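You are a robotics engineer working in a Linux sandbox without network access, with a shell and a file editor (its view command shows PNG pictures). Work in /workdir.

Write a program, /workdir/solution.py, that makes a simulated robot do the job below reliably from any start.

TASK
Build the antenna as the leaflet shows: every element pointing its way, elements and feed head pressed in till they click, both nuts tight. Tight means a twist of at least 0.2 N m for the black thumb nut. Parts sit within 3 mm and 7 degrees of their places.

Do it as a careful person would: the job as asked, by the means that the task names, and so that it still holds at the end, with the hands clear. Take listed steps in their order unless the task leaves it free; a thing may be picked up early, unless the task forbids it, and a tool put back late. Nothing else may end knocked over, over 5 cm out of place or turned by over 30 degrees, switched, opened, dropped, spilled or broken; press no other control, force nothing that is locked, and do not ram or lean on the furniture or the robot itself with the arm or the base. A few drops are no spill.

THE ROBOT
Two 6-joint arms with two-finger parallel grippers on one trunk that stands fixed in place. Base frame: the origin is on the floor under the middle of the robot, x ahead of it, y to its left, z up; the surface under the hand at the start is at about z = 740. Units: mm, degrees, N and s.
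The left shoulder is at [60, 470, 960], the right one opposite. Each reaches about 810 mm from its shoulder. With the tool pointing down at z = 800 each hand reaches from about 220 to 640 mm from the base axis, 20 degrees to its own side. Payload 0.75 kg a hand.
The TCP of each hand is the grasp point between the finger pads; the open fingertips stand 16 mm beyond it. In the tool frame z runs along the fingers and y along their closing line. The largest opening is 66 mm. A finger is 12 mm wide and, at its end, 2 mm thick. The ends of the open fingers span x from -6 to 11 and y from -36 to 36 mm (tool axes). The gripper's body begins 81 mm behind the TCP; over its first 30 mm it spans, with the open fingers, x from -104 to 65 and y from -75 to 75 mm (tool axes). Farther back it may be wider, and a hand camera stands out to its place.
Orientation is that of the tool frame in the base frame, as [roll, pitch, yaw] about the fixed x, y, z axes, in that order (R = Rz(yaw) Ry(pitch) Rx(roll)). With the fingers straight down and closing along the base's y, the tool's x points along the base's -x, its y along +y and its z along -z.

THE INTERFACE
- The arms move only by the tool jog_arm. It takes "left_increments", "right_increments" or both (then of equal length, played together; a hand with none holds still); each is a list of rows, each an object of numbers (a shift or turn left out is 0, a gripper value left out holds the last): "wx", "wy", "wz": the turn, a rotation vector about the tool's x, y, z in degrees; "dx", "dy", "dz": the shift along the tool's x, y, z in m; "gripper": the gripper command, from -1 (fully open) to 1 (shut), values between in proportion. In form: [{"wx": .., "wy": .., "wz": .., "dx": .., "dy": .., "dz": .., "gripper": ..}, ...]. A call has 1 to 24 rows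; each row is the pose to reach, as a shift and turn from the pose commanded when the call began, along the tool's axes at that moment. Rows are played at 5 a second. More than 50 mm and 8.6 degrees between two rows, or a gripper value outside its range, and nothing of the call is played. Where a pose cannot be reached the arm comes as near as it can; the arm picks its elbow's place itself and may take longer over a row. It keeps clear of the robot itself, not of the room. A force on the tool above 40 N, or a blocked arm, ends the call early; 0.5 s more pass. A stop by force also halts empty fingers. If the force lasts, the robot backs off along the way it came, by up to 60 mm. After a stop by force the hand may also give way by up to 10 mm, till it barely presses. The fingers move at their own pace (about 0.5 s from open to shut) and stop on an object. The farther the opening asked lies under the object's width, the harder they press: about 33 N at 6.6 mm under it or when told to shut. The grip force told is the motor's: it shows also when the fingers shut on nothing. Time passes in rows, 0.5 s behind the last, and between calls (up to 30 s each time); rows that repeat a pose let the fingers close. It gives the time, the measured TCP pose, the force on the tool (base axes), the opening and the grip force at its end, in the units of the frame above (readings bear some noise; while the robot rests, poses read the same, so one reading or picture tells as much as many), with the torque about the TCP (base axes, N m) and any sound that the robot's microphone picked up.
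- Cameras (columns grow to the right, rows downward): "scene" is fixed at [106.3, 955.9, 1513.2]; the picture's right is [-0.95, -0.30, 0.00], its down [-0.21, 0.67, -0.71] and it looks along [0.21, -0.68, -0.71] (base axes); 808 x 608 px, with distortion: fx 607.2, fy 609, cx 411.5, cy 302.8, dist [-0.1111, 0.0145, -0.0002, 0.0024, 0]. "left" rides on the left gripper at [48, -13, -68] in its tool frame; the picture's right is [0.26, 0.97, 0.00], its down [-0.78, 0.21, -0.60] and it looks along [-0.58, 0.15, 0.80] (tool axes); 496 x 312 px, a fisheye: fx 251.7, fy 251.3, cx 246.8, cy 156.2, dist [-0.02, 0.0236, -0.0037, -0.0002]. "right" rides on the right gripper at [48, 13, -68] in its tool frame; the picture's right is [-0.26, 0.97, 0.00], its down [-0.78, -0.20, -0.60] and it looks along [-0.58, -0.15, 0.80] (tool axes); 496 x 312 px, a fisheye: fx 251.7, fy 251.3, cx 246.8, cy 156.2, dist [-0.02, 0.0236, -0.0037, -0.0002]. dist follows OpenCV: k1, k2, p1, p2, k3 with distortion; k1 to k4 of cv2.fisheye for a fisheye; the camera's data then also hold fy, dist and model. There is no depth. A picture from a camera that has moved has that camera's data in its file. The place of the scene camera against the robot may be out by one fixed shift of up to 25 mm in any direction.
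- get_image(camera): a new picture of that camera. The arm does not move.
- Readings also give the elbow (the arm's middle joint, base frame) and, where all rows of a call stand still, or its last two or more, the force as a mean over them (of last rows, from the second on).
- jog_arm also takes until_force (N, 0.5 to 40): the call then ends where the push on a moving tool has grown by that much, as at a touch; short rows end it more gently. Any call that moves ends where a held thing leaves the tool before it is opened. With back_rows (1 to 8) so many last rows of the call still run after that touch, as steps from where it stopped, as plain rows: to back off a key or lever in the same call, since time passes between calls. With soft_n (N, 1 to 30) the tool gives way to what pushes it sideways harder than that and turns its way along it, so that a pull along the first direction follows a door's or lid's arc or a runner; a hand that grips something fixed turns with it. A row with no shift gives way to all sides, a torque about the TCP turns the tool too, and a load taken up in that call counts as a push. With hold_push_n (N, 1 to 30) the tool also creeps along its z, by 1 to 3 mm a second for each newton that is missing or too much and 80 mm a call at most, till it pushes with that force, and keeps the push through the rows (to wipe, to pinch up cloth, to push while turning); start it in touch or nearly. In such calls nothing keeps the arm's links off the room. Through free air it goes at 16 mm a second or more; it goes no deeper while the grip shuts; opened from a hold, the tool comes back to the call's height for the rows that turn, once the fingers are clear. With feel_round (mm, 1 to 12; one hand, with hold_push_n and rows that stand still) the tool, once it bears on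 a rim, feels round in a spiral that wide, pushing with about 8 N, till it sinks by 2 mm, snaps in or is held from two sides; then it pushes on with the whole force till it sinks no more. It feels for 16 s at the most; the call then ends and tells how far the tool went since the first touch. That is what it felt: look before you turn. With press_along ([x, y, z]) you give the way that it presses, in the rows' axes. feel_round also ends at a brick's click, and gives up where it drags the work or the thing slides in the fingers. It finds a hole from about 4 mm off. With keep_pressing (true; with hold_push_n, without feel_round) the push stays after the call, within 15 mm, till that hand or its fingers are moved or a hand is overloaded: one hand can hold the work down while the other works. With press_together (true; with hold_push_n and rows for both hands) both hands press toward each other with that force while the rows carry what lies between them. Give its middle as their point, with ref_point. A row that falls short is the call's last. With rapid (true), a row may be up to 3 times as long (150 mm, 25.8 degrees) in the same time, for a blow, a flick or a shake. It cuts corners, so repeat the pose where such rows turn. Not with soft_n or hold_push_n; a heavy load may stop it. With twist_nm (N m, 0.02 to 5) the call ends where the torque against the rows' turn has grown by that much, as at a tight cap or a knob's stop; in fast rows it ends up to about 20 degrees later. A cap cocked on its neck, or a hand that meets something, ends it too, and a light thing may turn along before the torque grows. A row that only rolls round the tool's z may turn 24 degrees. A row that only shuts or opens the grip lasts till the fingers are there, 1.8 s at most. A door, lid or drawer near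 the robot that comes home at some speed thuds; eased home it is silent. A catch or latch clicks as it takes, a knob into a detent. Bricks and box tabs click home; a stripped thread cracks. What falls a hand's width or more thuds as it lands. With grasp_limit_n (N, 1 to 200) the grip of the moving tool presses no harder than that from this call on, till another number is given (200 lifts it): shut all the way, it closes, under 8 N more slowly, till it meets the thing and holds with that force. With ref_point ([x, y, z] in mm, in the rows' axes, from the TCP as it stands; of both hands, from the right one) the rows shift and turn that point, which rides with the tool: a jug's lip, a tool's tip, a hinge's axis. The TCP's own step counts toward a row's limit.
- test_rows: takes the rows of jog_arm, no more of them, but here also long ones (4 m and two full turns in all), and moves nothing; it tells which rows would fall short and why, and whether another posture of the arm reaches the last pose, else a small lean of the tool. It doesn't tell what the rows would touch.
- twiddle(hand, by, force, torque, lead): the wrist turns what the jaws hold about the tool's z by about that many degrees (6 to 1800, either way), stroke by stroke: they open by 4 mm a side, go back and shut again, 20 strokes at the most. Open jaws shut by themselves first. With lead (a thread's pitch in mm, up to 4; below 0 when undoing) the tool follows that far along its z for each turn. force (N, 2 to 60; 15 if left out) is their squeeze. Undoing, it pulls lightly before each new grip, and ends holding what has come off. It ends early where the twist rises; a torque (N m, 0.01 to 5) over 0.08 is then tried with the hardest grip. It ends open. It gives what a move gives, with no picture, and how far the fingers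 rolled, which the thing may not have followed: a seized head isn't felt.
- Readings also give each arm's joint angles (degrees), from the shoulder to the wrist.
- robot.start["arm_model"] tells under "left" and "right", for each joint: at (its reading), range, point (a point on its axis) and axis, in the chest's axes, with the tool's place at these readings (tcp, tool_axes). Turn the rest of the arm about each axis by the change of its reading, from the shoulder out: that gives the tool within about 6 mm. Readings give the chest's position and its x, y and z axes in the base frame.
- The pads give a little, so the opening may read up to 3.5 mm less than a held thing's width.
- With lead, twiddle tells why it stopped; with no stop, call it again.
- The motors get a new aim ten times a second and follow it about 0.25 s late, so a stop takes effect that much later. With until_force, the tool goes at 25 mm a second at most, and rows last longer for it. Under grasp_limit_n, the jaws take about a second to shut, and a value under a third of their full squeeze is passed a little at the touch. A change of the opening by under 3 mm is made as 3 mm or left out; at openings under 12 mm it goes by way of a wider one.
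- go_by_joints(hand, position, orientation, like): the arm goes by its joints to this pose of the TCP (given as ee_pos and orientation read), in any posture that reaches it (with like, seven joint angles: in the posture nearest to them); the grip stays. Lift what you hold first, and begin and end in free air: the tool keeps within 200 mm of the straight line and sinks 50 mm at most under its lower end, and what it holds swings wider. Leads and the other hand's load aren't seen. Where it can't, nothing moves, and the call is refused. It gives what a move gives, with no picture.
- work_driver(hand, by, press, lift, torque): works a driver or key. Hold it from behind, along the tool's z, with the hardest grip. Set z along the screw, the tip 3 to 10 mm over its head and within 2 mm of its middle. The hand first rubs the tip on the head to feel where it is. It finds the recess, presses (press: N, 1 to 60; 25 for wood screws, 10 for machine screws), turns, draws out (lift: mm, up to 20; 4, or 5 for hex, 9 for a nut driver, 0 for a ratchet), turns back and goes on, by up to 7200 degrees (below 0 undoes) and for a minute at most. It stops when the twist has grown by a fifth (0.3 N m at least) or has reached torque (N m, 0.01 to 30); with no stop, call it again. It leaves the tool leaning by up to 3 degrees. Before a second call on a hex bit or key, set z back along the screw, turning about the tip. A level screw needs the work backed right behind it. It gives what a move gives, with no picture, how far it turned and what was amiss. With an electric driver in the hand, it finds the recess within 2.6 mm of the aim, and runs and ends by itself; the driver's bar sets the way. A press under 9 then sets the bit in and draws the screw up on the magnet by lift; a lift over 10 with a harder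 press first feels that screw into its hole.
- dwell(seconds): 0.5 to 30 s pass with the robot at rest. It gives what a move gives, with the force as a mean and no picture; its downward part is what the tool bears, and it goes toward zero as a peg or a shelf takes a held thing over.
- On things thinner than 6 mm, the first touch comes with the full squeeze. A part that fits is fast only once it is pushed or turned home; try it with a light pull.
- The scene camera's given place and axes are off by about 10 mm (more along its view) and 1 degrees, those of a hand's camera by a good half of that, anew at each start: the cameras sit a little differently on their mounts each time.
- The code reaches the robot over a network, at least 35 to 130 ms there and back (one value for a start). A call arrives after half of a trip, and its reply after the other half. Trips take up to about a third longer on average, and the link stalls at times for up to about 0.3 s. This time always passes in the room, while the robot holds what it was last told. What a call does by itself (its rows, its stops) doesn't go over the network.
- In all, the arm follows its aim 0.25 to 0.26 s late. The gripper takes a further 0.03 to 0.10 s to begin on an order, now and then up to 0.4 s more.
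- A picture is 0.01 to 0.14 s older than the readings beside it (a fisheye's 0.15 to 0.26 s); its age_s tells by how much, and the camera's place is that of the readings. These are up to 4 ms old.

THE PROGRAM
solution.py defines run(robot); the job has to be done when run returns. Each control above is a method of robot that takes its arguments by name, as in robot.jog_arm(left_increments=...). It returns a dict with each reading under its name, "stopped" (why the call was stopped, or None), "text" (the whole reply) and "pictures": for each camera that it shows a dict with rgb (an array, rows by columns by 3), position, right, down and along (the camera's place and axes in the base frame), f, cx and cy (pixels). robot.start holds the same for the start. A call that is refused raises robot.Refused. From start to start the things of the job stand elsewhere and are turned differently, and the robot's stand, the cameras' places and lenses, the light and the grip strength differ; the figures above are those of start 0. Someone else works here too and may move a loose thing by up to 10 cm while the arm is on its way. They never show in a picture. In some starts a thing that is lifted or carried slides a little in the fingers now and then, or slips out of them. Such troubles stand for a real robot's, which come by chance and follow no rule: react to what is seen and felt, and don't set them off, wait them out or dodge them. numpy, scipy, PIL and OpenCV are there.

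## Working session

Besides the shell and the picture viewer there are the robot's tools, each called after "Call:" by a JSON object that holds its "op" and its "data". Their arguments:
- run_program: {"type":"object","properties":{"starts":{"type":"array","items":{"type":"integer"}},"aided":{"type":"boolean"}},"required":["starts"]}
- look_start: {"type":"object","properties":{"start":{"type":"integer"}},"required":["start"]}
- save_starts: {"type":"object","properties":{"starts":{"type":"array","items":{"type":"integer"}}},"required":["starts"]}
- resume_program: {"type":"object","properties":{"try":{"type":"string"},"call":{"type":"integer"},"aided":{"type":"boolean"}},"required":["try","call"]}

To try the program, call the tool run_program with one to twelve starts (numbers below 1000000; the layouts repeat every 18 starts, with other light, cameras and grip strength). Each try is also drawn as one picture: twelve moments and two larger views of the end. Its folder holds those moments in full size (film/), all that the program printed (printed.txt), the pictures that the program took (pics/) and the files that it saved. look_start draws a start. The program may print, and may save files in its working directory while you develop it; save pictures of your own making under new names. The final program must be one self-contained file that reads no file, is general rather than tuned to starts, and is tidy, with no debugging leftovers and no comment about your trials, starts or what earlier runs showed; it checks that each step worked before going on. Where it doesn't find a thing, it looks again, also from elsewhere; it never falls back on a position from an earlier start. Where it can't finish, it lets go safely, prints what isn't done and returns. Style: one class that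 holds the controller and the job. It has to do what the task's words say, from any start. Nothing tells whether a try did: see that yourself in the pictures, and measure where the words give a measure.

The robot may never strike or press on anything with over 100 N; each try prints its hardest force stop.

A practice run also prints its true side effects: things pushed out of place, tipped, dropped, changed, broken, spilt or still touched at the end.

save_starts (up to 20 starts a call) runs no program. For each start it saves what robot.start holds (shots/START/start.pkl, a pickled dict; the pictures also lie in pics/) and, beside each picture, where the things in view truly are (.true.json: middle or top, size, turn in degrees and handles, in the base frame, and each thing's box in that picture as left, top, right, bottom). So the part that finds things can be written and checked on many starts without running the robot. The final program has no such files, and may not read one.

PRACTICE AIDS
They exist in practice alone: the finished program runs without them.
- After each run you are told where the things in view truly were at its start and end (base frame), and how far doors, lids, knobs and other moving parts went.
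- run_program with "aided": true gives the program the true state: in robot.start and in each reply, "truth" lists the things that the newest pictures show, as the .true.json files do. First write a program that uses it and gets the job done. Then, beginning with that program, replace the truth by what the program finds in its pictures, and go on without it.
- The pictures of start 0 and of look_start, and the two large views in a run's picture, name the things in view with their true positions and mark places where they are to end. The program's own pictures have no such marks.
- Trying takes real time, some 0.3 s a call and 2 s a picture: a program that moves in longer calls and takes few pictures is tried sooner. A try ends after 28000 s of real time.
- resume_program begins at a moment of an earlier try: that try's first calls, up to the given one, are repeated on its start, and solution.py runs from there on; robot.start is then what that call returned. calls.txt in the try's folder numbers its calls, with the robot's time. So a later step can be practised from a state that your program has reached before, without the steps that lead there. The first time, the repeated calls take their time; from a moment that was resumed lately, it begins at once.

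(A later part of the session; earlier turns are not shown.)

```bash
cd /workdir; cmp solution.py cache/solution_051.py && echo same; wc -l solution.py src/*.py; ls; ls tries 2>/dev/null | tail -20
```

```text
same
  2318 solution.py
    88 src/a_geo.py
    91 src/b_shape.py
   135 src/c_models.py
   154 src/d_see.py
    95 src/e_kin.py
   246 src/f_find.py
   190 src/g_plan.py
   208 src/h_ctl.py
   371 src/i_look.py
   157 src/j_route.py
   415 src/k_skill.py
   168 src/l_job.py
  4636 total
cache
dev
pics
runs
shots
solution.py
src
start0
v
```

```bash
cd /workdir; cat src/l_job.py
```

```text
    # ------------------------------------------------------------ the job

    def leaflet_steps(self):
        """What goes where, in the leaflet's order. The rods point to either side in turn, the upper ones against the lower."""
        def add(kind, paint, base, place, skill):
            part = next(thing for thing in self.things if (thing.kind, thing.paint) == (kind, paint)
                        and all(step.part is not thing for step in steps))
            steps.append(Record(number=len(steps), kind=kind, paint=paint, base=base, place=place, skill=skill, part=part,
                                thing=None, begun=False, done=False, proud=THREAD * (kind == 'nut')))
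            return part

        def add_elements(base, first):
            for index, (colour, place) in enumerate(zip(COLOURS, SOCKETS)):
                add('element', colour, base, move(0, -place, 8) @ turn('z', first + 180 * index), 'plug_in')

        steps = []
        add_elements(self.boom, 0)
        add('spacer', 'brass', self.boom, move(0, 0, 10), 'slip_on')
        add('spacer', 'white', self.boom, move(0, -FAR_STUD, 10), 'slip_on')
        upper = add('upper boom', 'many', self.boom, move(0, 0, 40), 'slip_on')
        for stud in (0, FAR_STUD):
            add('nut', 'black', upper, move(0, -stud, NUT_HEIGHT / 2), 'slip_on')
        add_elements(upper, 180)
        add('feed head', 'white', upper, move(0, -FEED_SOCKET, 11), 'plug_in')
        return steps

    def foresee(self, step, whole=True):
        """What it will cost to mount a step's part, or just to pick it up, once the steps before are done."""
        thing, poses = step.part, [thing.pose for thing in self.things]
        if thing.pose is None:
            return HOPELESS
        for earlier in self.steps[:step.number]:
            earlier.part.pose = earlier.base.pose @ earlier.place
        cost = self.route(thing, step.base.pose @ step.place @ thing.same).cost if whole else self.reach_cost(thing)
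        for other, pose in zip(self.things, poses):
            other.pose = pose
        return cost

    def allot(self):
        """Of two like parts, gives the earlier step the one that would be harder to get at later on."""
        for early, late in itertools.combinations(self.steps, 2):
            if (early.kind, early.paint) == (late.kind, late.paint):
                costs = []
                for _ in range(2):
                    costs.append(sum(min(self.foresee(step), 45) for step in (early, late)))
                    early.part, late.part = late.part, early.part
                if costs[1] < costs[0]:
                    early.part, late.part = late.part, early.part

    def make_way(self, step):
        """Brings a step's part within reach, and lays it elsewhere if the growing antenna would bar the way to it."""
        thing = step.part
        if thing.pose is None:
            self.search(thing)
        for _ in range(3):
            if self.reach_cost(thing) < 40 or not self.poke(thing):
                break
        if self.holder(thing) or self.foresee(step, False) > self.reach_cost(thing) + 2.5:
            self.relocate(thing, lambda: self.foresee(step), HOPELESS if self.holder(thing) else self.foresee(step) - 2)

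    def choose(self, step):
        """The part for a step: the one in hand or at the place, else a known one, for choice the one allotted to the step.
        Both of two like parts are sought first, as a lost one may be at the place."""
        things = [thing for thing in self.things if thing.loose and (thing.kind, thing.paint) == (step.kind, step.paint)]
        for thing in things:
            if thing.pose is None and not any(map(self.holder, things)):
                self.manage(self.search, thing)
        things = [thing for thing in things if thing.pose is not None]
        if not things:
            raise RuntimeError(f'there is no {step.part.name} at hand')
        return min(things, key=lambda thing: (not self.holder(thing), self.offset(self.target(step), thing)[0] > 12,
                                              thing is not step.part))

    @staticmethod
    def target(step):
        """Where a step's part is to be when the hand lets go of it."""
        return move(z=step.proud) @ step.base.pose @ step.place

    def mount(self, step):
        """Sets a step's part in its place, unless an earlier try has left it there, and looks whether it is there."""
        thing, goal, step.begun, views = self.choose(step), step.base.pose @ step.place, True, []
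        far, turned = gap(self.target(step) @ thing.same, thing.pose)
        there = ((far < 3.5) & (turned < 14)).any() and (self.snapped or step.skill == 'slip_on')
        if self.holder(thing) or not there:
            arm, twisted = self.fetch(thing, goal @ thing.same)
            getattr(self, step.skill)(arm, step, inv(goal) @ twisted)
            views.append(self.look(arm))
        self.inspect(thing, self.target(step), views)
        thing.loose, step.thing = False, thing

    def carry_out(self, step):
        if step.thing is None or step.thing.loose:
            self.mount(step)
        if step.kind == 'nut':
            self.tighten(step)
        step.done = True

    def inspect(self, thing, goal, views):
        """Checks by sight that a part sits at its place; from more sides if the views at hand leave doubt."""
        for yaw in (0, 70, -70):
            if yaw or not views:
                views = views + self.look_at(self.arms, apply(goal, thing.shape.middle), 200, turn('z', yaw) @ DOWN, thing)
            result = fit(views, thing.shape, goal, [1, 1, 1, 1, 1, 1], self.screens(thing), (4, 2, 1.5))
            if result.count > 12 and result.score > (.45 if yaw else .55):
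                thing.pose = result.pose if thing.kind == 'upper boom' else goal
                return
        self.lose(thing)
        raise RuntimeError(f'the {thing.name} is not at its place')

    def recover(self):
        """Draws both hands clear after a mishap, and sees to it that the next try goes another way."""
        if self.tried:
            self.shun(*self.tried, 3)
        self.tried = None
        for arm in self.arms:
            self.manage(self.check_load, arm)
            if arm.load and self.snapped:
                self.manage(self.release, arm)
        for arm in sorted(self.arms, key=lambda arm: arm.load is not None):
            if not arm.parked and self.room(arm, arm.pose, self.surroundings(arm)) < 10:
                if arm.load:
                    self.manage(self.lift_out, arm)
                else:
                    self.manage(self.line, arm, arm.pose @ move(z=-STANDOFF), min(OPEN, arm.opening + 4))

    @staticmethod
    def manage(action, *arguments):
        """Tells whether an action went well; if not, prints why."""
        try:
            action(*arguments)
            return True
        except (RuntimeError, ValueError) as trouble:
            print(trouble)
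            return False

    def attempt(self, action, *arguments, tries=12):
        """Tries an action several times. After a try that came to no move at all, the hands are emptied."""
        for _ in range(tries):
            before = self.reply
            if self.manage(action, *arguments):
                return True
            self.recover()
            if self.reply is before:
                self.manage(self.empty_hands)
        return False

    def stand_down(self):
        """Lays down what a hand still holds, and takes both hands away."""
        self.attempt(self.empty_hands, tries=3)
        for arm in self.arms:
            self.attempt(self.park, arm, tries=3)

    def build(self):
        if self.attempt(self.survey, tries=4):
            self.allot()
            for step in self.steps:
                self.attempt(self.make_way, step, tries=3)
            for step in self.steps:
                if not self.attempt(self.carry_out, step):
                    break
        self.stand_down()
        undone = [step.part.name for step in self.steps if not step.done]
        print('Not done: ' + ', '.join(undone) if undone else 'The antenna is built.')


def run(robot):
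    Antenna(robot).build()
```

```bash
cd /workdir; cat src/k_skill.py
```

```text
    # ------------------------------------------------------------ handling parts

    def grip(self, arm, thing, grasp):
        """Shuts the fingers and checks that they have the part. The pads set it straight but for their own plane."""
        off = to_step(inv(thing.pose @ grasp['pose']) @ arm.pose)
        grasp['pose'] = grasp['pose'] @ to_pose(off * [1, 0, 1, 0, 1, 0])
        self.set_fingers(arm, SHUT)
        if not grasp['width'] - 4.5 < arm.opening < grasp['width'] + 3.5:
            self.set_fingers(arm, max(arm.opening, grasp['width']) + GAPE)
            self.line(arm, arm.pose @ move(z=-STANDOFF))
            self.other(arm).examined = 0
            raise RuntimeError(f'the {arm.name} hand missed the {thing.name}')
        arm.load, arm.grasp, arm.misses, arm.examined, self.snapped = thing, grasp, 0, 0, False

    def release(self, arm):
        """Opens the fingers a little and draws the hand back."""
        arm.load = None
        self.set_fingers(arm, arm.grasp['width'] + GAPE)
        self.line(arm, arm.pose @ move(z=-STANDOFF))

    def check_load(self, arm):
        if arm.load and arm.opening < arm.grasp['width'] - 4.8 - .2 * max(0, arm.grasp['width'] - 8):
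            thing, arm.load = arm.load, None
            self.lose(thing)
            raise RuntimeError(f'the {thing.name} slipped out of the {arm.name} hand')

    def close_in(self, arm, thing, grasp):
        """Brings the open fingers round a part."""
        goal, thing.plainness = thing.pose @ grasp['pose'], 0.
        self.line(arm, goal @ move(z=-20), grasp['width'] + GAPE)
        self.settle(arm, goal @ move(z=-20), [1.5, 1.5, 2.5, 1.5, 1.5, 1.5])
        self.line(arm, goal @ move(z=-1), pace=6)
        self.settle(arm, goal, [1, 1, .7, 1.5, 1.5, 1.5])

    @staticmethod
    def ways_out(thing, start, points):
        """Ways for a hand that starts at a pose to raise a part: straight up, or after drawing it from under something.
        The long boom may have to be swung round under that thing before it can be drawn out."""
        along = unit(thing.pose[:3, np.ptp(thing.shape.corners, axis=0).argmax()] * [1, 1, 0] + 1e-6)
        draws = [(0, 0, course) for course in [*apply(turn('z', np.arange(0, 360, 30)), along), -start[:3, 2]]]
        roof = points[distance(thing.shape, apply(inv(move(z=40) @ thing.pose), points)) < 0]
        if thing.kind == 'upper boom' and len(roof):
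            draws += itertools.product((25, 50), range(-64, 65, 6), (along, -along))
        pivot = move(*(roof.mean(0) if len(roof) else start[:3, 3]))
        yield [move(z=STANDOFF) @ start]
        for up, length, (first, swing, course) in itertools.product((7, 16, 30), (25, 50, 90, 140, 170, 220), draws):
            about = pivot @ turn('z', swing) @ inv(pivot)
            raised, begun, drawn = move(*np.outer(course, (0, first, first + length))) @ move(z=up) @ start
            yield [raised, *[begun, about @ begun] * (swing != 0), about @ drawn, move(z=STANDOFF) @ about @ drawn]

    def way_out(self, arm, thing, start, width):
        """The best way to raise a part: out of a hole or off a stud, then from under what is above it. None if none is free."""
        points, hand = self.nearby(arm, thing, thing.pose), hand_shape(arm.side, round(width))
        free = next((up for up in range(0, 80, 4) if clearance(thing.shape, move(z=up) @ thing.pose, points, 0) > -2), 0)
        ways, held = list(self.ways_out(thing, move(z=free) @ start, points)), inv(start) @ thing.pose

        def trouble(index):
            corners = np.array([move(z=free) @ start, *ways[index], move(z=60) @ ways[index][-1]])
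            cost = strain(arm.side, corners[1:-1], width).max() / 3
            if cost == np.inf or abs(np.diff(solve_joints(arm.side, corners @ inv(TIP)), axis=0)).max() > 150:
                return np.inf
            for a, b in list(zip(corners, corners[1:]))[::-1]:
                for pose in between(a, b, np.linspace(1, 0, int(np.dot(gap(a, b), (1, 3)) / 7) + 1, False)):
                    needed = min(6, np.dot(gap(corners[0], pose), (1, 3)) / 4 - 4)
                    lack = max(0, needed - min(clearance(hand, pose, points, 6), clearance(thing.shape, pose @ held, points, 6)))
                    cost += lack ** 2 / 20
                    if lack > 7:
                        return np.inf
            return cost
        index = cheapest(np.array([gap(start, way[-1])[0] / 60 for way in ways]), trouble, len(ways))[1]
        return None if index is None else ways[index]

    def lift_out(self, arm):
        for pose in self.way_out(arm, arm.load, arm.pose, arm.opening) or [move(z=STANDOFF) @ arm.pose]:
            self.line(arm, pose, pace=8)
        self.check_load(arm)

    def unplug(self, arm, view=None):
        """Draws a part's peg out of its hole, set upright lest it jam. A rack that no longer shows as it did in a view
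        has come along, and is set down again."""
        def sight(view):
            return seek(view, rack.shape, rack.pose, 24, [3, 3, 1, 1, 1, 3], self.screens(rack))
        thing, start = arm.load, arm.pose
        peg, tilt = apply(thing.pose, (0, 0, -16)), np.degrees(np.cross(thing.pose[:3, 2], (0, 0, 1)))
        rack = next((rack for rack in self.things if rack.kind in ('rack', 'holder')
                     and distance(rack.shape, apply(inv(rack.pose), [peg])) < 0), None)
        before = rack and view and sight(view)
        self.line(arm, move(*peg) @ to_pose(np.r_[0, 0, 0, tilt / max(1, norm(tilt) / 3)]) @ move(*-peg) @ start)
        self.lift_out(arm)
        after = before and before.count > 30 and sight(self.look(arm))
        if after and after.count > 30 and after.score < before.score - .3:
            self.line(arm, start, pace=4)
            self.release(arm)
            raise RuntimeError(f'the {thing.name} has jammed in its {rack.kind}')

    @staticmethod
    def shun(thing, grasp, cost, far=12, turned=25):
        """Makes a grasp, and those like it, less attractive."""
        thing.grasps['cost'] += cost * (np.array(gap(thing.grasps['pose'], grasp['pose'])).T < (far, turned)).all(1)

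    def pick(self, arm, thing, grasp, stance):
        """Picks a part up, unless it turns out to lie otherwise than was thought."""
        self.tried, like = (thing, grasp), thing.pose @ stance['pose']
        if grasp['cost'] < 12 and not self.way_out(arm, thing, like, grasp['width']):
            return self.shun(thing, grasp, 12, 30, 40)
        middle = (like[:3, 3] + apply(thing.pose, thing.shape.middle if thing.kind == 'upper boom' else (0, 0, 0))) / 2
        views = self.look_at([arm], middle, 190, like @ turn('x', 20 * arm.side), thing)
        if views and not self.confirm(thing, views):
            return
        pose = thing.pose @ stance['pose'] @ move(z=-STANDOFF)
        wide = min(self.room(arm, pose, self.surroundings(arm), OPEN), body_room(arm.side, pose[None], OPEN)[0] - 15) > 8
        self.park(self.other(arm))
        self.travel(arm, pose, OPEN if wide else stance['width'] + GAPE)
        views.append(self.look(arm))
        if self.confirm(thing, views):
            self.close_in(arm, thing, stance)
            self.grip(arm, thing, grasp)
            if thing.kind in ('element', 'feed head') and thing.pose[2, 2] > .97:
                self.unplug(arm, views[-1])
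            else:
                self.lift_out(arm)
            if stance['width'] > grasp['width']:
                self.examine(arm)

    def hand_over(self, giver, grasp):
        """Passes a part to the other hand, unless it turns out to sit otherwise than was thought."""
        thing, taker, self.tried = giver.load, self.other(giver), (giver.load, grasp)
        pose = self.meeting(giver, thing, giver.grasp, grasp, self.surroundings(giver, hands=False))[1]
        if pose is None:
            raise RuntimeError(f'the hands find no room to pass the {thing.name}')
        if max(gap(pose, thing.pose)) > 3:
            self.park(taker)
            self.travel(giver, pose @ giver.grasp['pose'])
            self.check_load(giver)
        self.travel(taker, thing.pose @ grasp['pose'] @ move(z=-STANDOFF), min(OPEN, grasp['width'] + 35))
        if self.measure_load(giver, self.look(taker)):
            self.close_in(taker, thing, grasp)
            self.grip(taker, thing, grasp)
            self.release(giver)
            self.park(giver)
            self.check_load(taker)

    def fetch(self, thing, goals, mounting=True):
        """Gets a part into a hand that can set it at one of the goals. Gives that arm and that goal."""
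        self.empty_hands(thing)
        for _ in range(12):
            if thing.pose is None:
                self.search(thing)
            route, holder = self.route(thing, goals, mounting), self.holder(thing)
            if not route.holds:
                if not (mounting and (self.relocate(thing, lambda: self.route(thing, goals).cost) or self.poke(thing))):
                    break
            elif not holder:
                self.pick(route.holds[0][0], thing, route.holds[0][1], route.stance)
            elif len(route.holds) > 1:
                self.hand_over(holder, route.holds[1][1])
            else:
                return holder, route.goal
        raise RuntimeError(f'the {thing.name} cannot be brought to its place')

    def poke(self, thing):
        """Swings an element that is out of reach round, with a long one for a stick. Tells whether there was a way to."""
        swing = thing.kind == 'element' and not self.holder(thing) and self.swinging(thing)
        if not swing:
            return False
        self.empty_hands()
        sticks = [other for other in self.things if other.kind == 'element' and other.loose and other.pose is not None]
        best = Record(cost=HOPELESS, stick=None)
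        for stick, arm in itertools.product([stick for stick in sticks if stick is not thing][:4], self.arms):
            costs, check = self.taking(arm, stick, stick.grasps)
            cost, index = cheapest(costs + 20 * (1 - stick.grasps['pose'][:, 0, 2]), lambda k: check(k)[0]
                                   + self.sweeping(arm, stick, stick.grasps[k], swing)[0], 20)
            if cost < best.cost:
                best = Record(cost=cost, stick=stick, arm=arm, grasp=stick.grasps[index].copy(), stance=check(index)[1])
        if best.stick:
            self.pick(best.arm, best.stick, best.grasp, best.stance)
            if best.arm.load:
                self.push_along(best.arm, swing)
        return bool(best.stick)

    def push_along(self, arm, swing):
        self.examine(arm)
        path = self.sweeping(arm, arm.load, arm.grasp, swing)[1]
        if path is None:
            raise RuntimeError(f'the stick has shifted in the {arm.name} hand')
        self.travel(arm, path[0])
        self.check_load(arm)
        swing.thing.pose = swing.pose
        for pose in path[1:]:
            self.line(arm, pose, pace=6)
        self.empty_hands()
        self.lose(swing.thing)
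        self.search(swing.thing)

    def free_places(self, thing):
        """Poses in which a part may be laid on the bench; first those that are handy and need little tilting."""
        holder, ways = self.holder(thing), thing.resting
        if holder:
            ways = np.concatenate([ways, [np.eye(4), placed(DOWN @ inv(holder.grasp['pose']), 0)]])
        x, y, yaw = (axis.ravel() for axis in np.meshgrid(np.arange(-215, 120, 45), np.arange(-600, 300, 50), np.arange(0, 360, 45)))
        spots = self.boom.pose @ move(x, y, FLOOR) @ turn('z', yaw + 22 * (y % 100 > 0))
        poses = (spots[:, None] @ move(*-thing.shape.middle * [1, 1, 0]) @ ways).reshape(-1, 4, 4)
        poses = move(z=-headroom(thing.shape, poses)) @ poses
        for rest in self.things:
            if (rest.kind, thing.kind) == ('rest', 'upper boom'):
                spots = rest.pose @ move(0, np.arange(-40, 41, 20), 10) @ turn('z', np.array([[0], [180]]))
                poses = np.concatenate([poses, (spots[:, :, None] @ move(*-thing.shape.middle) @ thing.resting).reshape(-1, 4, 4)])
        poses = poses[self.vacant(apply(poses, thing.shape.corners[::5]), ()).all(1)]
        middles = apply(poses, thing.shape.middle)
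        costs = norm(middles[:, :2] - (340, 80), axis=1) + 8 * np.maximum(middles[:, 2] - TABLE, 20)
        costs += 4 * angle_between(poses[:, 2, :3], thing.pose[2, :3]) * (holder is None) + self.dice.uniform(0, 250, len(poses))
        points = self.surroundings(self.arms[0], thing, hands=False)
        low, room = points[points[:, 2] < TABLE + 50], 8 if thing.kind == 'upper boom' else 20
        return (pose for pose in poses[np.argsort(costs)]
                if clearance(thing.shape, pose, low[low[:, 2] > TABLE + headroom(thing.shape, pose) + 2], room) >= room
                and not self.roofing(thing, pose, points))

    def relocate(self, thing, prospect=float, bound=HOPELESS):
        """Lays a part down elsewhere, if there is a place for which prospect() gives a cost under a bound."""
        def with_drops(poses):
            return (move(z=np.array([2.5, 7, 14]))[:, None] @ poses).reshape(-1, 4, 4)
        places, options, holder, pose = self.free_places(thing), [], self.holder(thing), thing.pose
        for _ in range(40):
            goals = np.array(list(itertools.islice(places, 8)))
            if len(options) > 3 or not len(goals):
                break
            route = self.route(thing, with_drops(goals), False)
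            if route.holds:
                thing.pose = self.bedded(thing, route.goal, 20)
                if holder:
                    holder.load = None
                cost = prospect()
                options += [(route.cost + cost, thing.pose)] * bool(cost < bound)
                thing.pose = pose
                if holder:
                    holder.load = thing
        if options:
            self.lay_down(*self.fetch(thing, with_drops(min(options, key=lambda option: option[0])[1]), False))
        return bool(options)

    def empty_hands(self, apart=None):
        for arm in self.arms:
            if arm.load and arm.load is not apart and not self.relocate(arm.load):
                raise RuntimeError(f'the {arm.name} hand finds no place to lay its part down')

    def lay_down(self, arm, goal):
        pose = goal @ arm.grasp['pose']
        self.park(self.other(arm))
        self.travel(arm, move(z=25) @ pose)
        self.check_load(arm)
        self.line(arm, move(z=2) @ pose, pace=6)
        self.settle(arm, pose, [4, 4, .8, 2, 2, 3])
        thing = arm.load
        self.release(arm)
        thing.pose = self.bedded(thing, goal, 20)

    # ------------------------------------------------------------ mounting parts

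    def aim(self, arm, step, twist, height, tolerances=(.5, .5, 2.2, 1.2, 1.2, 1.2)):
        """Holds a part at a height above its place. twist: which of its like ways round it is to take.
        Gives the pose that the part is to have, as the hand's camera sees it."""
        thing = arm.load
        foot = (0, thing.shape.middle[1], thing.shape.corners[:, 2].min())
        self.park(self.other(arm))
        self.travel(arm, move(z=height + 14) @ step.base.pose @ step.place @ twist @ arm.grasp['pose'])
        for above in (height + 4, height):
            self.check_load(arm)
            view = self.look(arm)
            if not self.measure_load(arm, view):
                raise RuntimeError(f'the {thing.name} has shifted in the {arm.name} hand')
            site = self.site(view, step)
            pose = move(z=above) @ site @ twist @ arm.grasp['pose']
            self.line(arm, pose, pace=5)
            self.settle(arm, pose, tolerances, apply(inv(twist @ arm.grasp['pose']), foot))
        return site

    def feel_in(self, arm, force):
        """Lowers a part with a force, feeling round for its hole or its stud."""
        down = -arm.tool[2, :3]
        self.line(arm, move(z=-1) @ arm.pose)
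        if not self.jog(arm, np.zeros((5, 6)), hold_push_n=force, press_along=down.tolist(), feel_round=3)['stopped']:
            self.jog(arm, np.outer((2, 4, 6, 8), np.r_[down, 0, 0, 0]), until_force=.5)     # a stop sets the command back
        arm.lead = SAG

    def press(self, arm, forces):
        """Presses straight down with one force after the other, until something is heard to snap in."""
        for last, force in zip((3, *forces), forces):
            if self.snapped or self.bear(arm, arm.joints, np.linspace(last, force, 4)[[1, 2, 3, 3]], until_force=38):
                break
        self.bear(arm, arm.joints, [-1])

    @staticmethod
    def offset(site, thing):
        """How far a part is beside a place, and how far above it."""
        middle = thing.shape.middle * [0, 1, 0]
        x, y, z = apply(inv(site) @ thing.pose, middle) - middle
        return np.hypot(x, y), z

    def give_up_try(self, arm, withdraw, trouble):
        self.check_load(arm)
        arm.misses += 1
        withdraw(arm)
        self.examine(arm)
        raise RuntimeError(f'the {arm.load.name} {trouble}')

    def plug_in(self, arm, step, twist):
        """Presses an element or the feed head into its square hole until it snaps."""
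        thing = arm.load
        peg = -thing.shape.corners[:, 2].min() - step.place[2, 3]
        site = self.aim(arm, step, twist, peg + HOVER)
        self.snapped = False
        self.feel_in(arm, 12)
        beside, above = self.offset(site, thing)
        entered = above < peg - 1.5 and beside < (5.5 if above < peg - 5.5 else 3.5)
        if entered:
            self.press(arm, (16, 26))
        sunk = peg - min(above, self.offset(site, thing)[1])
        if not self.snapped and not (entered and (6 if thing.kind == 'element' else 3) < sunk < peg + 6):
            self.give_up_try(arm, self.unplug, 'did not go into its hole')
        self.release(arm)
        thing.pose = site @ twist
        if not self.snapped:
            self.thumb(arm, thing)
        if not self.snapped:
            raise RuntimeError(f'the {thing.name} did not snap in')

    def thumb(self, arm, thing):
        """Presses on the top of a part with the shut fingers, which hold more than their grip on it does."""
        pose = thing.pose @ arm.grasp['pose']
        corner = np.clip(-20 * pose[2, 0], -4.5, 4.5)       # where a leaning fingertip touches
        pose = placed(pose, apply(thing.pose, (0, 0, thing.shape.corners[:, 2].max()))) @ move(-corner)
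        self.line(arm, move(z=14) @ pose, SHUT)
        self.settle(arm, move(z=10) @ pose, [.7, .7, 2, 2, 2, 3])
        self.line(arm, move(z=1) @ pose, pace=4)
        self.press(arm, (8, 16, 26, 33, 36))
        self.line(arm, move(z=10) @ pose, pace=6)
        self.line(arm, arm.pose @ move(z=-STANDOFF), arm.grasp['width'] + GAPE)

    @staticmethod
    def over_stud(step, thing):
        """The height above its place at which a part just clears the stud."""
        return BOOM_TOP + STUD_TOP + HOVER - thing.shape.corners[:, 2].min() - (step.base.pose @ step.place)[2, 3]

    def slip_on(self, arm, step, twist):
        """Lowers a spacer or a nut over its stud, or the upper boom over both."""
        thing = arm.load
        height = self.over_stud(step, thing)
        site = self.aim(arm, step, twist, height, (.5, .5, 2, .4, 1, .15) if thing.kind == 'upper boom' else (.5, .5, 2.2, 1.2, 1.2, 3))
        for _ in range(4):
            self.feel_in(arm, 9)
            beside, above = self.offset(site, thing)
            if beside > 4.5 or above < step.proud - 4:
                break
            if above < step.proud + 2.5:
                return self.release(arm)
            self.line(arm, move(z=above + 1.5) @ site @ twist @ arm.grasp['pose'])
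        self.give_up_try(arm, self.lift_out, 'did not go on')

    def stroke(self, seat):
        """The arm that can turn a nut farthest in one stroke, and the poses of its hand along that stroke, a row apart.
        Upright, the hand turns about the wrist's axis; where that is out of reach, it leans and swings round the nut."""
        options = []
        for arm, tilt in itertools.product(self.arms, range(-32, 33, 8)):
            poses = (seat @ turn('z', -np.arange(0, 540, 7.5)) @ move(z=3 + abs(tilt) / 15) @ DOWN
                     @ turn('y', tilt) @ move(0 if tilt else TIP[0, 3], 0, 5))
            joints = solve_joints(arm.side, poses @ inv(TIP))
            for first, count in itertools.product(range(48), range(7, 24, 2)):
                some = joints[first:first + count]
                if leeway(some).min() > 3 and abs(np.diff(some, axis=0)).max() < 20:
                    cost = abs(tilt) / 4 - count + 2 * crowding(leeway(some).min(), 3, 15)
                    options.append((cost, arm, poses[first:first + count]))
        if not options:
            raise RuntimeError('neither hand can turn the nut')
        return min(options, key=lambda option: option[0])[1:]

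    def wring(self, arm, path, idle):
        """Turns a seated nut on in small steps, to well beyond the twist that is asked for. Tells whether it got tight.
        idle: the twist that is read while the nut runs freely."""
        twists = [0.]
        while len(twists) < 13 and twists[-1] < 1.5 * TIGHT:
            self.follow(arm, (arm.joints + (path[1] - path[0]) / 3)[None])
            twists.append(self.reply[arm.name + '_moment'][2] - idle)
        return max(twists) > 1.1 * TIGHT

    def tighten(self, step):
        """Screws a nut down stroke by stroke, bearing lightly on it, until it is seen to be down and felt to be tight."""
        nut, seat = step.thing, step.base.pose @ step.place
        arm, poses = self.stroke(seat)
        path, idling, seated, tight = solve_joints(arm.side, poses @ inv(TIP)), [], False, False
        self.park(self.other(arm))
        self.travel(arm, poses[0] @ move(z=-STANDOFF), NUT_WIDTH + 20)
        self.line(arm, poses[0])
        for _ in range(int(THREAD * 60 / len(poses)) + 8):
            self.settle(arm, poses[0], [1.2, 1.2, 2, 2, 2, 5])
            self.set_fingers(arm, SHUT)
            gone = arm.opening < NUT_WIDTH - 5
            if seated:
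                seated, tight = False, self.wring(arm, path, np.median(idling or [.06]))
            elif not gone:
                seated = self.bear(arm, path[1:] - path[0] + arm.joints, [4], twist_nm=.15)
                idling += [self.reply[arm.name + '_moment'][2]] * (not seated)
            self.set_fingers(arm, NUT_WIDTH + 20)
            self.follow(arm, path[gap(poses, arm.pose)[1].argmin()::-1])
            if tight:
                nut.pose = fit([self.look(arm)], nut.shape, seat, [1, 1, 3, 1, 1, 1], self.screens(nut), (6, 4, 2, 1.5)).pose
                tight = self.offset(seat, nut)[1] < 1.6
            if tight or gone:
                break
        self.line(arm, arm.pose @ move(z=-STANDOFF))
        if gone:
            nut.loose = True
            self.lose(nut)
        if gone or not tight:
            raise RuntimeError('the nut has come off its stud' if gone else 'the nut is not tight')
```

```bash
cd /workdir; cat src/j_route.py src/g_plan.py
```

```text
    # ------------------------------------------------------------ choosing how to hold a part

    def nearby(self, arm, thing, places):
        """The points of the surroundings that a hand can come near when it is at work on a part at some places."""
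        points, places = self.surroundings(arm, thing, hands=False), places.reshape(-1, 4, 4)[:, :3, 3]
        reach = thing.shape.radius * 2 + 260
        return points[((points > places.min(0) - reach) & (points < places.max(0) + reach)).all(1)]

    @staticmethod
    def posture_costs(arm, widths, poses):
        """What speaks against having the hand, opened for these widths, at these poses; the things around aside."""
        costs = lean(poses) / 20
        for width in np.unique(widths):
            some, opening = np.broadcast_to(widths == width, costs.shape), round(width + GAPE)
            costs[some] += brushing(headroom(hand_shape(arm.side, opening), poses[some]), .5, 3)
            for back, up, weight in ((0, 0, 1), (STANDOFF, 0, .3), (0, STANDOFF, .3)):
                some = some & np.isfinite(costs)
                costs[some] += weight * strain(arm.side, move(z=up) @ poses[some] @ move(z=-back), opening)
        return costs

    @staticmethod
    def misfit(arm, thing, grasp):
        """The cost of a part's being in the way of the hand that is to take it by a grasp."""
        return crowding(clearance(hand_shape(arm.side, round(grasp['width'] + 5)), grasp['pose'], thing.shape.cloud, 2), -.3, 1)

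    @staticmethod
    def access(arm, grasp, pose, points):
        """The cost of the tightness of the open hand's way to a grasp of a part at a pose."""
        hand, room = hand_shape(arm.side, round(grasp['width'] + GAPE)), 7.
        for back in (0, 10, 24, STANDOFF):
            room = clearance(hand, pose @ grasp['pose'] @ move(z=-back), points, room) if room > BRUSH else room
        return float(brushing(room, 1, 7))

    @staticmethod
    def roofing(thing, pose, points):
        """The cost of a part's lying under something, so that it cannot be raised straight up."""
        above = points[points[:, 2] > apply(pose, thing.shape.corners)[:, 2].max() + 5]
        return 3. * any(clearance(thing.shape, move(z=height) @ pose, above, 4) < 4 for height in range(15, 125, 18))

    def taking(self, arm, thing, grasps):
        """The costs of picking a part up by each grasp, and a closer check of one: added cost and the open hand's stance."""
        points, ways = self.nearby(arm, thing, thing.pose), stances(thing, grasps)
        costs = ways['cost'] + self.posture_costs(arm, ways['width'], thing.pose @ ways['pose'])
        costs += self.roofing(thing, thing.pose, points)

        @functools.lru_cache(None)
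        def check(index):
            cost, way = cheapest(costs[index], lambda k: self.misfit(arm, thing, ways[index, k])
                                 + self.access(arm, ways[index, k], thing.pose, points))
            return cost - costs[index].min(), ways[index, way]
        return costs.min(1), check

    def reach_cost(self, thing):
        """The cost of the easiest way to pick a part up."""
        takes = [self.taking(arm, thing, thing.grasps) for arm in self.arms]
        return min(cheapest(costs, lambda index: check(index)[0])[0] for costs, check in takes)

    def swinging(self, thing):
        """The swing of an element round its block that best eases picking it up, if there is any: the pose that it gets,
        and the track of what pushes its rod, from above and back up."""
        start, points = thing.pose, self.nearby(self.arms[0], thing, thing.pose)
        lever, least, best = thing.shape.corners[:, 0].max() - 12, self.reach_cost(thing) - 10, None
        for angle in (-135, -105, -75, -45, 45, 75, 105, 135):
            poses = placed(turn('z', np.linspace(-np.sign(angle) * np.degrees(17 / lever), angle, 8)) @ start, start[:3, 3])
            if all(clearance(thing.shape, pose, points, 0) > -2 for pose in poses[1:]):
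                thing.pose = poses[-1]
                cost = self.reach_cost(thing) + abs(angle) / 20
                if cost < least:
                    x, y, _ = apply(poses[[0, 0, *range(8), 7]], (lever, 0, 0)).T
                    track = move(x, y, TABLE + 4.5 + np.r_[50, 25, [0] * 8, 50])
                    least, best = cost, Record(thing=thing, pose=thing.pose, track=track, points=points)
        thing.pose = start
        return best

    def sweeping(self, arm, stick, grasp, swing):
        """The cost of leading the end of a held element along the track of a swing, and the hand's poses for that."""
        course, slope, roll = (axis.ravel() for axis in np.meshgrid(range(0, 360, 20), (25, 40, 55, 70), range(0, 360, 30)))
        ways = turn('z', course) @ turn('y', slope) @ turn('x', roll) @ move(-stick.shape.corners[:, 0].max())
        paths, hand = swing.track @ ways[:, None] @ grasp['pose'], hand_shape(arm.side, round(grasp['width']))

        def trouble(index):
            return crowding(min(min(clearance(hand, pose, swing.points), headroom(hand, pose),
                                    clearance(stick.shape, move(z=8) @ pose @ inv(grasp['pose']), swing.points))
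                                for pose in paths[index]), 3, 12)
        cost, index = cheapest(strain(arm.side, paths).max(1) + (70 - slope) / 15, trouble, 40)
        return cost, None if index is None else paths[index]

    def setting(self, arm, thing, grasps, goals, usable):
        """The costs of setting a part at one of the goals by each grasp, and a closer check of one: added cost and goal."""
        points, costs = self.nearby(arm, thing, goals), np.full((len(grasps), len(goals)), np.inf)
        costs[usable] = self.posture_costs(arm, grasps['width'][usable, None], goals @ grasps['pose'][usable, None])
        heights = apply(goals, thing.shape.middle)[:, 2]
        costs += .6 * (heights - heights.min())

        @functools.lru_cache(None)
        def check(index):
            cost, goal = cheapest(costs[index], lambda k: self.access(arm, grasps[index], goals[k], points), 30)
            return cost - costs[index].min(), goal
        return costs.min(1), check

    def meeting(self, giver, thing, held, wanted, points):
        """The cost of passing a part from one grasp to another, and the part's best pose for that."""
        holds = [(giver, held), (self.other(giver), wanted)]
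        hands = [hand_shape(arm.side, round(grasp['width'] + GAPE)) for arm, grasp in holds]
        giving = apply(held['pose'], hands[0].cloud)
        room = min(clearance(hands[1], wanted['pose'] @ move(z=-back), giving, 10) for back in (0, 20))
        cost = crowding(room, 3, 10) + self.misfit(holds[1][0], thing, wanted)
        if cost == np.inf:
            return cost, None
        poses, costs = meeting_poses(*[grasp['pose'] for _, grasp in holds[::giver.side]])
        for arm, grasp in holds:
            costs += strain(arm.side, poses @ grasp['pose']) + strain(arm.side, poses @ grasp['pose'] @ move(z=-STANDOFF)) / 2

        def trouble(index):
            bodies = [(thing.shape, poses[index])] + [(hand, poses[index] @ grasp['pose']) for hand, (_, grasp) in zip(hands, holds)]
            return crowding(min(min(clearance(*body, points, 22), headroom(*body)) for body in bodies), 18, 22)
        extra, index = cheapest(costs, trouble, 40)
        return cost + extra, None if index is None else poses[index]

    def route(self, thing, goals, mounting=True):
        """The cheapest way of a part to one of the goals: its cost, its holds (arm, grasp) in turn,
        the open hand's stance for the first of them, and that goal."""
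        holder, best = self.holder(thing), Record(cost=HOPELESS, holds=None)
        grasps = np.append(thing.grasps, holder.grasp) if holder else thing.grasps
        last = np.arange(len(grasps)) == len(grasps) - 1
        takes = {arm.name: (np.where(last & (arm is holder), 0, np.inf), lambda index: (0., None)) if holder
                 else self.taking(arm, thing, grasps) for arm in self.arms}
        usable = np.isfinite(np.minimum(takes['left'][0], takes['right'][0])) | (grasps['passing'] & bool(holder))
        usable = grasps['firm'] if mounting else usable
        sets = {arm.name: self.setting(arm, thing, grasps, goals, usable) for arm in self.arms}
        points = self.surroundings(self.arms[0], thing, hands=False)
        points = points[points[:, 2] > TABLE + 30]
        for hops, first in itertools.product(range(4 if mounting else 2 if holder else 1), self.arms):
            arms = ([first, self.other(first)] * 2)[:hops + 1]
            costs = [takes[first.name][0]] + [np.where(last & bool(holder), np.inf, grasps['cost'] + 7)] * hops
            costs[-1] = costs[-1] + sets[arms[-1].name][0]
            costs[1:-1] = [np.where(grasps['passing'], cost, np.inf) for cost in costs[1:-1]]
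            layers = [np.argsort(cost)[:min(500, np.isfinite(cost).sum())] for cost in costs]
            if not min(map(len, layers)):
                continue
            edges = [passing_costs(grasps['pose'][a], grasps['pose'][b]) for a, b in zip(layers, layers[1:])]

            def check_node(layer, node):
                index = layers[layer][node]
                return ((takes[first.name][1](index)[0] if layer == 0 else 0)
                        + (sets[arms[-1].name][1](index)[0] if layer == hops else 0))

            def check_edge(layer, a, b):
                return self.meeting(arms[layer], thing, grasps[layers[layer][a]], grasps[layers[layer + 1][b]], points)[0]

            cost, chain = cheapest_chain([cost[layer] for cost, layer in zip(costs, layers)], edges, check_node, check_edge, best.cost)
            if chain:
                best = Record(cost=cost, holds=[(arm, grasps[layer[node]].copy()) for arm, layer, node in zip(arms, layers, chain)],
                              stance=takes[first.name][1](layers[0][chain[0]])[1],
                              goal=goals[sets[arms[-1].name][1](layers[-1][chain[-1]])[1]])
        return best

# ---------------------------------------------------------------- planning: room, grasps and routes from hand to hand

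SHUT = 0.
STANDOFF, HOVER = 40., 4.5
HOPELESS = 70.                              # the cost from which a way is not worth trying
BRUSH = -2.5                                # the room with which a hand may brush past a thing, for want of a better way
GAPE = 9.                                   # by how much the fingers open beyond what they are to take


@functools.lru_cache(maxsize=None)
def hand_shape(side, width):
    """Fingers, rail, the housings on either side of it, and wrist; all but the fingers with a little room to spare."""
    body = [box((-20, 18), (-78, 78), (-120, -88)), box((15, 64), (-14 - 13 * side, 14 - 13 * side), (-113, -86)),
            np.vstack([box((-115, -20), (-25, 25), (-160, -106)), box((-44, -20), (-25, 25), (-99,))]),
            box((-45, 35), (-36, 36), (-260, -120))]
    fingers = [finger_solid(k, width, FINGER) for k in (1, -1)]
    return make_shape([(corners, 'black') for corners in fingers + body], spacing=6.)


def clearance(shape, pose, points, limit=16.):
    """How far a shape at a pose keeps from the points, up to a limit."""
    local = (points - pose[:3, 3]) @ pose[:3, :3]
    local = local[((local > shape.bounds[:, 0].min(0) - limit) & (local < shape.bounds[:, 1].max(0) + limit)).all(1)]
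    for planes, (low, high) in zip(shape.planes, shape.bounds):
        near = local[((local > low - limit) & (local < high + limit)).all(1)]
        limit = min(limit, (near @ planes[:, :3].T + planes[:, 3]).max(1).min(initial=limit))
        if limit < BRUSH:
            break
    return max(limit, -4.)


def headroom(shape, poses):
    """How far a shape keeps above the bench top."""
    return (poses[..., 2, :3] @ shape.corners.T).min(-1) + poses[..., 2, 3] - TABLE


def crowding(room, least, enough):
    """The cost of having so little room."""
    return np.where(room < least, np.inf, 6 * np.clip((enough - room) / (enough - least), 0, 1) ** 2)


def brushing(room, least, enough):
    """The same where less room than the least will do as a last resort, as the soft arm gives way."""
    return crowding(np.maximum(room, least), least, enough) + 3 * crowding(room, BRUSH, least) + 8 * (room < least)


def body_room(side, poses, width):
    """How far a hand at these poses keeps from the zones round its base and shoulder that the robot will not enter."""
    finger = np.array([(0, 2, 0), (-10, 9, -21), (8, 9, -21), (-15, 17, -42), (13, 17, -42), (-28, 26, -66), (22, 28, -66)])
    finger = finger + [0, width / 2, 0]
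    points = np.vstack([finger, finger * [1, -1, 1], box((-30, 22), (-70, 70), (-90, -130)),
                        box((-108, -70, 62), (0,), (-90,)), (-108, 0, -160)])
    room, near = np.full(poses.shape[:-2], 99.), (poses[..., 0, 3] < 380) & (poses[..., 2, 3] < 1000)
    x, y, z = np.moveaxis(apply(poses[near], points), -1, 0)
    room[near] = np.minimum(np.maximum(x - 176, z - 835), np.maximum(np.hypot(x - 60, y - 470 * side) - 104, z - 916)).min(-1)
    return room


def strain(side, poses, width=OPEN):
    """The cost of having the fingertips at these poses, for the nearness of the joints' limits and of the robot itself."""
    return crowding(leeway(solve_joints(side, poses @ inv(TIP))), 2, 18) + crowding(body_room(side, poses, width), 4, 26)


def lean(poses):
    return angle_between(poses[..., :3, 2], (0, 0, -1))


def pinches(frames, width, pitches, depths, cost, firm=False, passing=False):
    """Grasps that close along the y of one of the frames. depths: how far the tips pass its origin, and what that costs.
    A firm grasp will do to mount the part, a passing one to hold it between two others."""
    rows = [(pose @ turn('y', pitch) @ turn('z', flip) @ move(z=depth), width, cost + extra + min(abs(pitch), 60) / 30,
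             firm and abs(pitch) <= 45, passing and pitch % 30 == 0 and not extra)
            for pose, pitch, flip, (depth, extra) in itertools.product(frames, pitches, (0, 180), depths.items())]
    return np.array(rows, [('pose', float, (4, 4)), ('width', float), ('cost', float), ('firm', bool), ('passing', bool)])


def make_grasps(kind, shape):
    all_round, slanted = range(-180, 180, 15), range(-45, 46, 15)
    if kind == 'element':
        end = shape.corners[:, 0].max()
        sets = [pinches([DOWN], 18, all_round, {3: 0, 0: 1, -2: 3}, 0, firm=True),
                pinches([move(z=-6) @ turn('x', 90) @ DOWN], 28, all_round, {3: 0}, 5),
                pinches([turn('z', 90) @ DOWN], 18, [pitch for pitch in all_round if 30 <= pitch % 90 <= 60], {-5: 0}, 6)]
        for along, pitch in itertools.product((21, 31, 42, 54, 70, 90, 115, end - 6), slanted):
            if along < end - 4:
                corner, frames = 4.9 * abs(np.sin(np.radians(pitch))), move(along) @ turn('x', np.arange(0, 360, 15)) @ DOWN
                depths = {(past - corner) / np.cos(np.radians(pitch)): cost for past, cost in ((8, 0), (5, .3), (3.8, 1), (2.7, 2.5))}
                sets.append(pinches(frames, 8, [pitch], depths, 1 + abs(along - 42) / 20, passing=along <= 70))
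    elif kind == 'feed head':
        sides = turn('z', np.array([0, 90])) @ DOWN
        sets = [pinches(sides, 22, all_round, {4: 0, 0: 1, -3: 2}, 0, firm=True, passing=True),
                pinches(move(z=-20) @ sides, 8, all_round, {3: 0}, 2, passing=True)]
    elif kind == 'upper boom':
        sets = [pinches([move(0, -174 - off, -10) @ turn('y', roll) @ turn('z', 90) @ DOWN], 20, slanted, {6: 0, 3: 1},
                        (off / 16) ** 2, firm=roll == 0 and abs(off) < 30, passing=abs(off) < 30)
                for off in (0, -12, 12, -26, 26, -42, 42) for roll in (0, 90, 180, 270)]
    else:
        sides = move(z=1.5 * (kind == 'nut')) @ turn('z', np.arange(0, 180, 15)) @ DOWN
        ends = [sides] + [turn('x', 180) @ sides] * (kind == 'spacer')
        width = 2 * shape.corners[:, 0].max()
        sets = [pinches(np.concatenate(ends), width, slanted, {4: 0, 1: 1, -2: 3}, 0, firm=True, passing=True),
                pinches(sides, width, (-120, -105, -90, -75, -60, 60, 75, 90, 105, 120, 150, 180, -150), {4: 0, 1: 1}, 1)]
    return np.concatenate(sets)


def stances(thing, grasps):
    """For each grasp, the ways in which the open hand may stand: square to the part, or askew, so that the pads turn it.
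    A rod turns far, a block only a little, and neither while the peg stands in a hole."""
    yaws = {'element': (0, -20, 20, -40, 40, -60, 60), 'feed head': (0, -20, 20)}.get(thing.kind, (0,))
    yaw, pitch = np.array([(yaw, 0) for yaw in yaws] + [(0, 10)] * (thing.kind == 'upper boom')).T
    ways, square = np.repeat(grasps[:, None], len(yaw), 1), thing.pose @ grasps['pose'][:, None]
    ways['pose'] = inv(thing.pose) @ placed(turn('y', pitch) @ turn('z', yaw) @ square, square[..., :3, 3])
    ways['width'] = np.minimum(ways['width'] + abs(yaw) * (ways['width'] < 10) / 3 + (abs(yaw) + pitch) / 4, OPEN - GAPE)
    ways['cost'] += 7 * (abs(yaw) + pitch > 0) + abs(yaw) / 8
    ways['cost'][abs(yaw) > np.where(grasps['width'][:, None] < 10, 60, 20) * (thing.pose[2, 2] < .9)] = np.inf
    return ways


def attitudes(kind, shape):
    """The turns of a part that leave it the same, that leave it looking nearly the same, and in which it lies at rest."""
    quarters, spins, plain = np.arange(0, 360, 90), turn('z', np.arange(0, 360, 15)), np.eye(4)[None]
    if kind == 'element':
        rolls = turn('x', quarters)
        return plain, rolls, turn('y', np.degrees(4.3 / shape.corners[:, 0].max())) @ rolls[1:]
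    if kind == 'upper boom':
        rolls = move(z=-10) @ turn('y', quarters) @ move(z=10)
        return plain, rolls, rolls
    if kind == 'feed head':
        faces = np.concatenate([turn('x', quarters), turn('y', quarters[1::2])])
        return turn('z', quarters), faces, faces[1:]
    ends = turn('x', quarters[::2])
    if kind == 'nut':
        return spins, ends, ends
    return np.concatenate([spins, spins @ ends[1]]), plain, np.concatenate([ends, turn('x', 90) @ spins[::2]])


def cheapest(costs, extra, patience=400):
    """The least sum of a cost and of extra(its index), which is worked out only where it matters; and that index."""
    best = np.inf, None
    for index in np.argsort(costs)[:patience]:
        if not costs[index] < best[0] - .3:
            break
        best = min(best, (costs[index] + extra(index), index), key=lambda pair: pair[0])
    return best


def cheapest_chain(nodes, edges, check_node, check_edge, bound, patience=1500):
    """The cheapest way through layers of nodes with matrices of edges between them. The checks give further costs."""
    checked, best = set(), (bound, None)
    for _ in range(patience):
        totals, back = nodes[0], []
        for edge, node in zip(edges, nodes[1:]):
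            sums = totals[:, None] + edge
            back.append(sums.argmin(0))
            totals = sums[back[-1], np.arange(len(node))] + node
        chain = [totals.argmin()]
        total = totals[chain[0]]
        if not total < best[0] - 1:
            break
        for pointers in back[::-1]:
            chain.insert(0, pointers[chain[0]])
        for item in [*enumerate(chain), *zip(itertools.count(), chain, chain[1:])]:
            if item not in checked and total < best[0]:
                checked.add(item)
                costs, check = (nodes, check_node) if len(item) == 2 else (edges, check_edge)
                extra = check(*item)
                costs[item[0]][item[1:]] += extra
                total += extra
        if total < best[0]:
            best = total, chain
    return best


def meeting_poses(left, right):
    """Poses of a part at which two hands with these grasps might meet in front of the robot, and their costs."""
    x, y, z, yaw, pitch, roll = (axis.ravel() for axis in np.meshgrid(
        (350, 410), (0, 70), TABLE + np.array([150, 190]), (0, -30, 30), (0, 30), (0, -25, 25)))
    down = unit(left[:3, 2] + right[:3, 2])
    across = frame((left[:3, 3] + right[:3, 3]) / 2, down, np.cross(left[:3, 2], right[:3, 2]))
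    poses = move(x, y, z) @ turn('z', yaw) @ turn('y', -pitch) @ turn('x', roll) @ turn('x', 180) @ inv(across)
    return poses, (x - 350) / 200 + (z - TABLE - 150) / 40 + (abs(yaw) + pitch + abs(roll)) / 100


def passing_costs(held, wanted):
    """A first estimate of the costs of passing a part from each of some grasps to each of others."""
    angle = angle_between(held[:, None, :3, 2], wanted[:, :3, 2])
    apart = norm(held[:, None, :3, 3] - wanted[:, :3, 3], axis=-1)
    crossed = abs(held[:, :3, 1] @ wanted[:, :3, 1].T) < .3
    return np.where((angle > 65) & (angle < 150) & ((apart > 14) | crossed), abs(angle - 100) / 30, np.inf)
```

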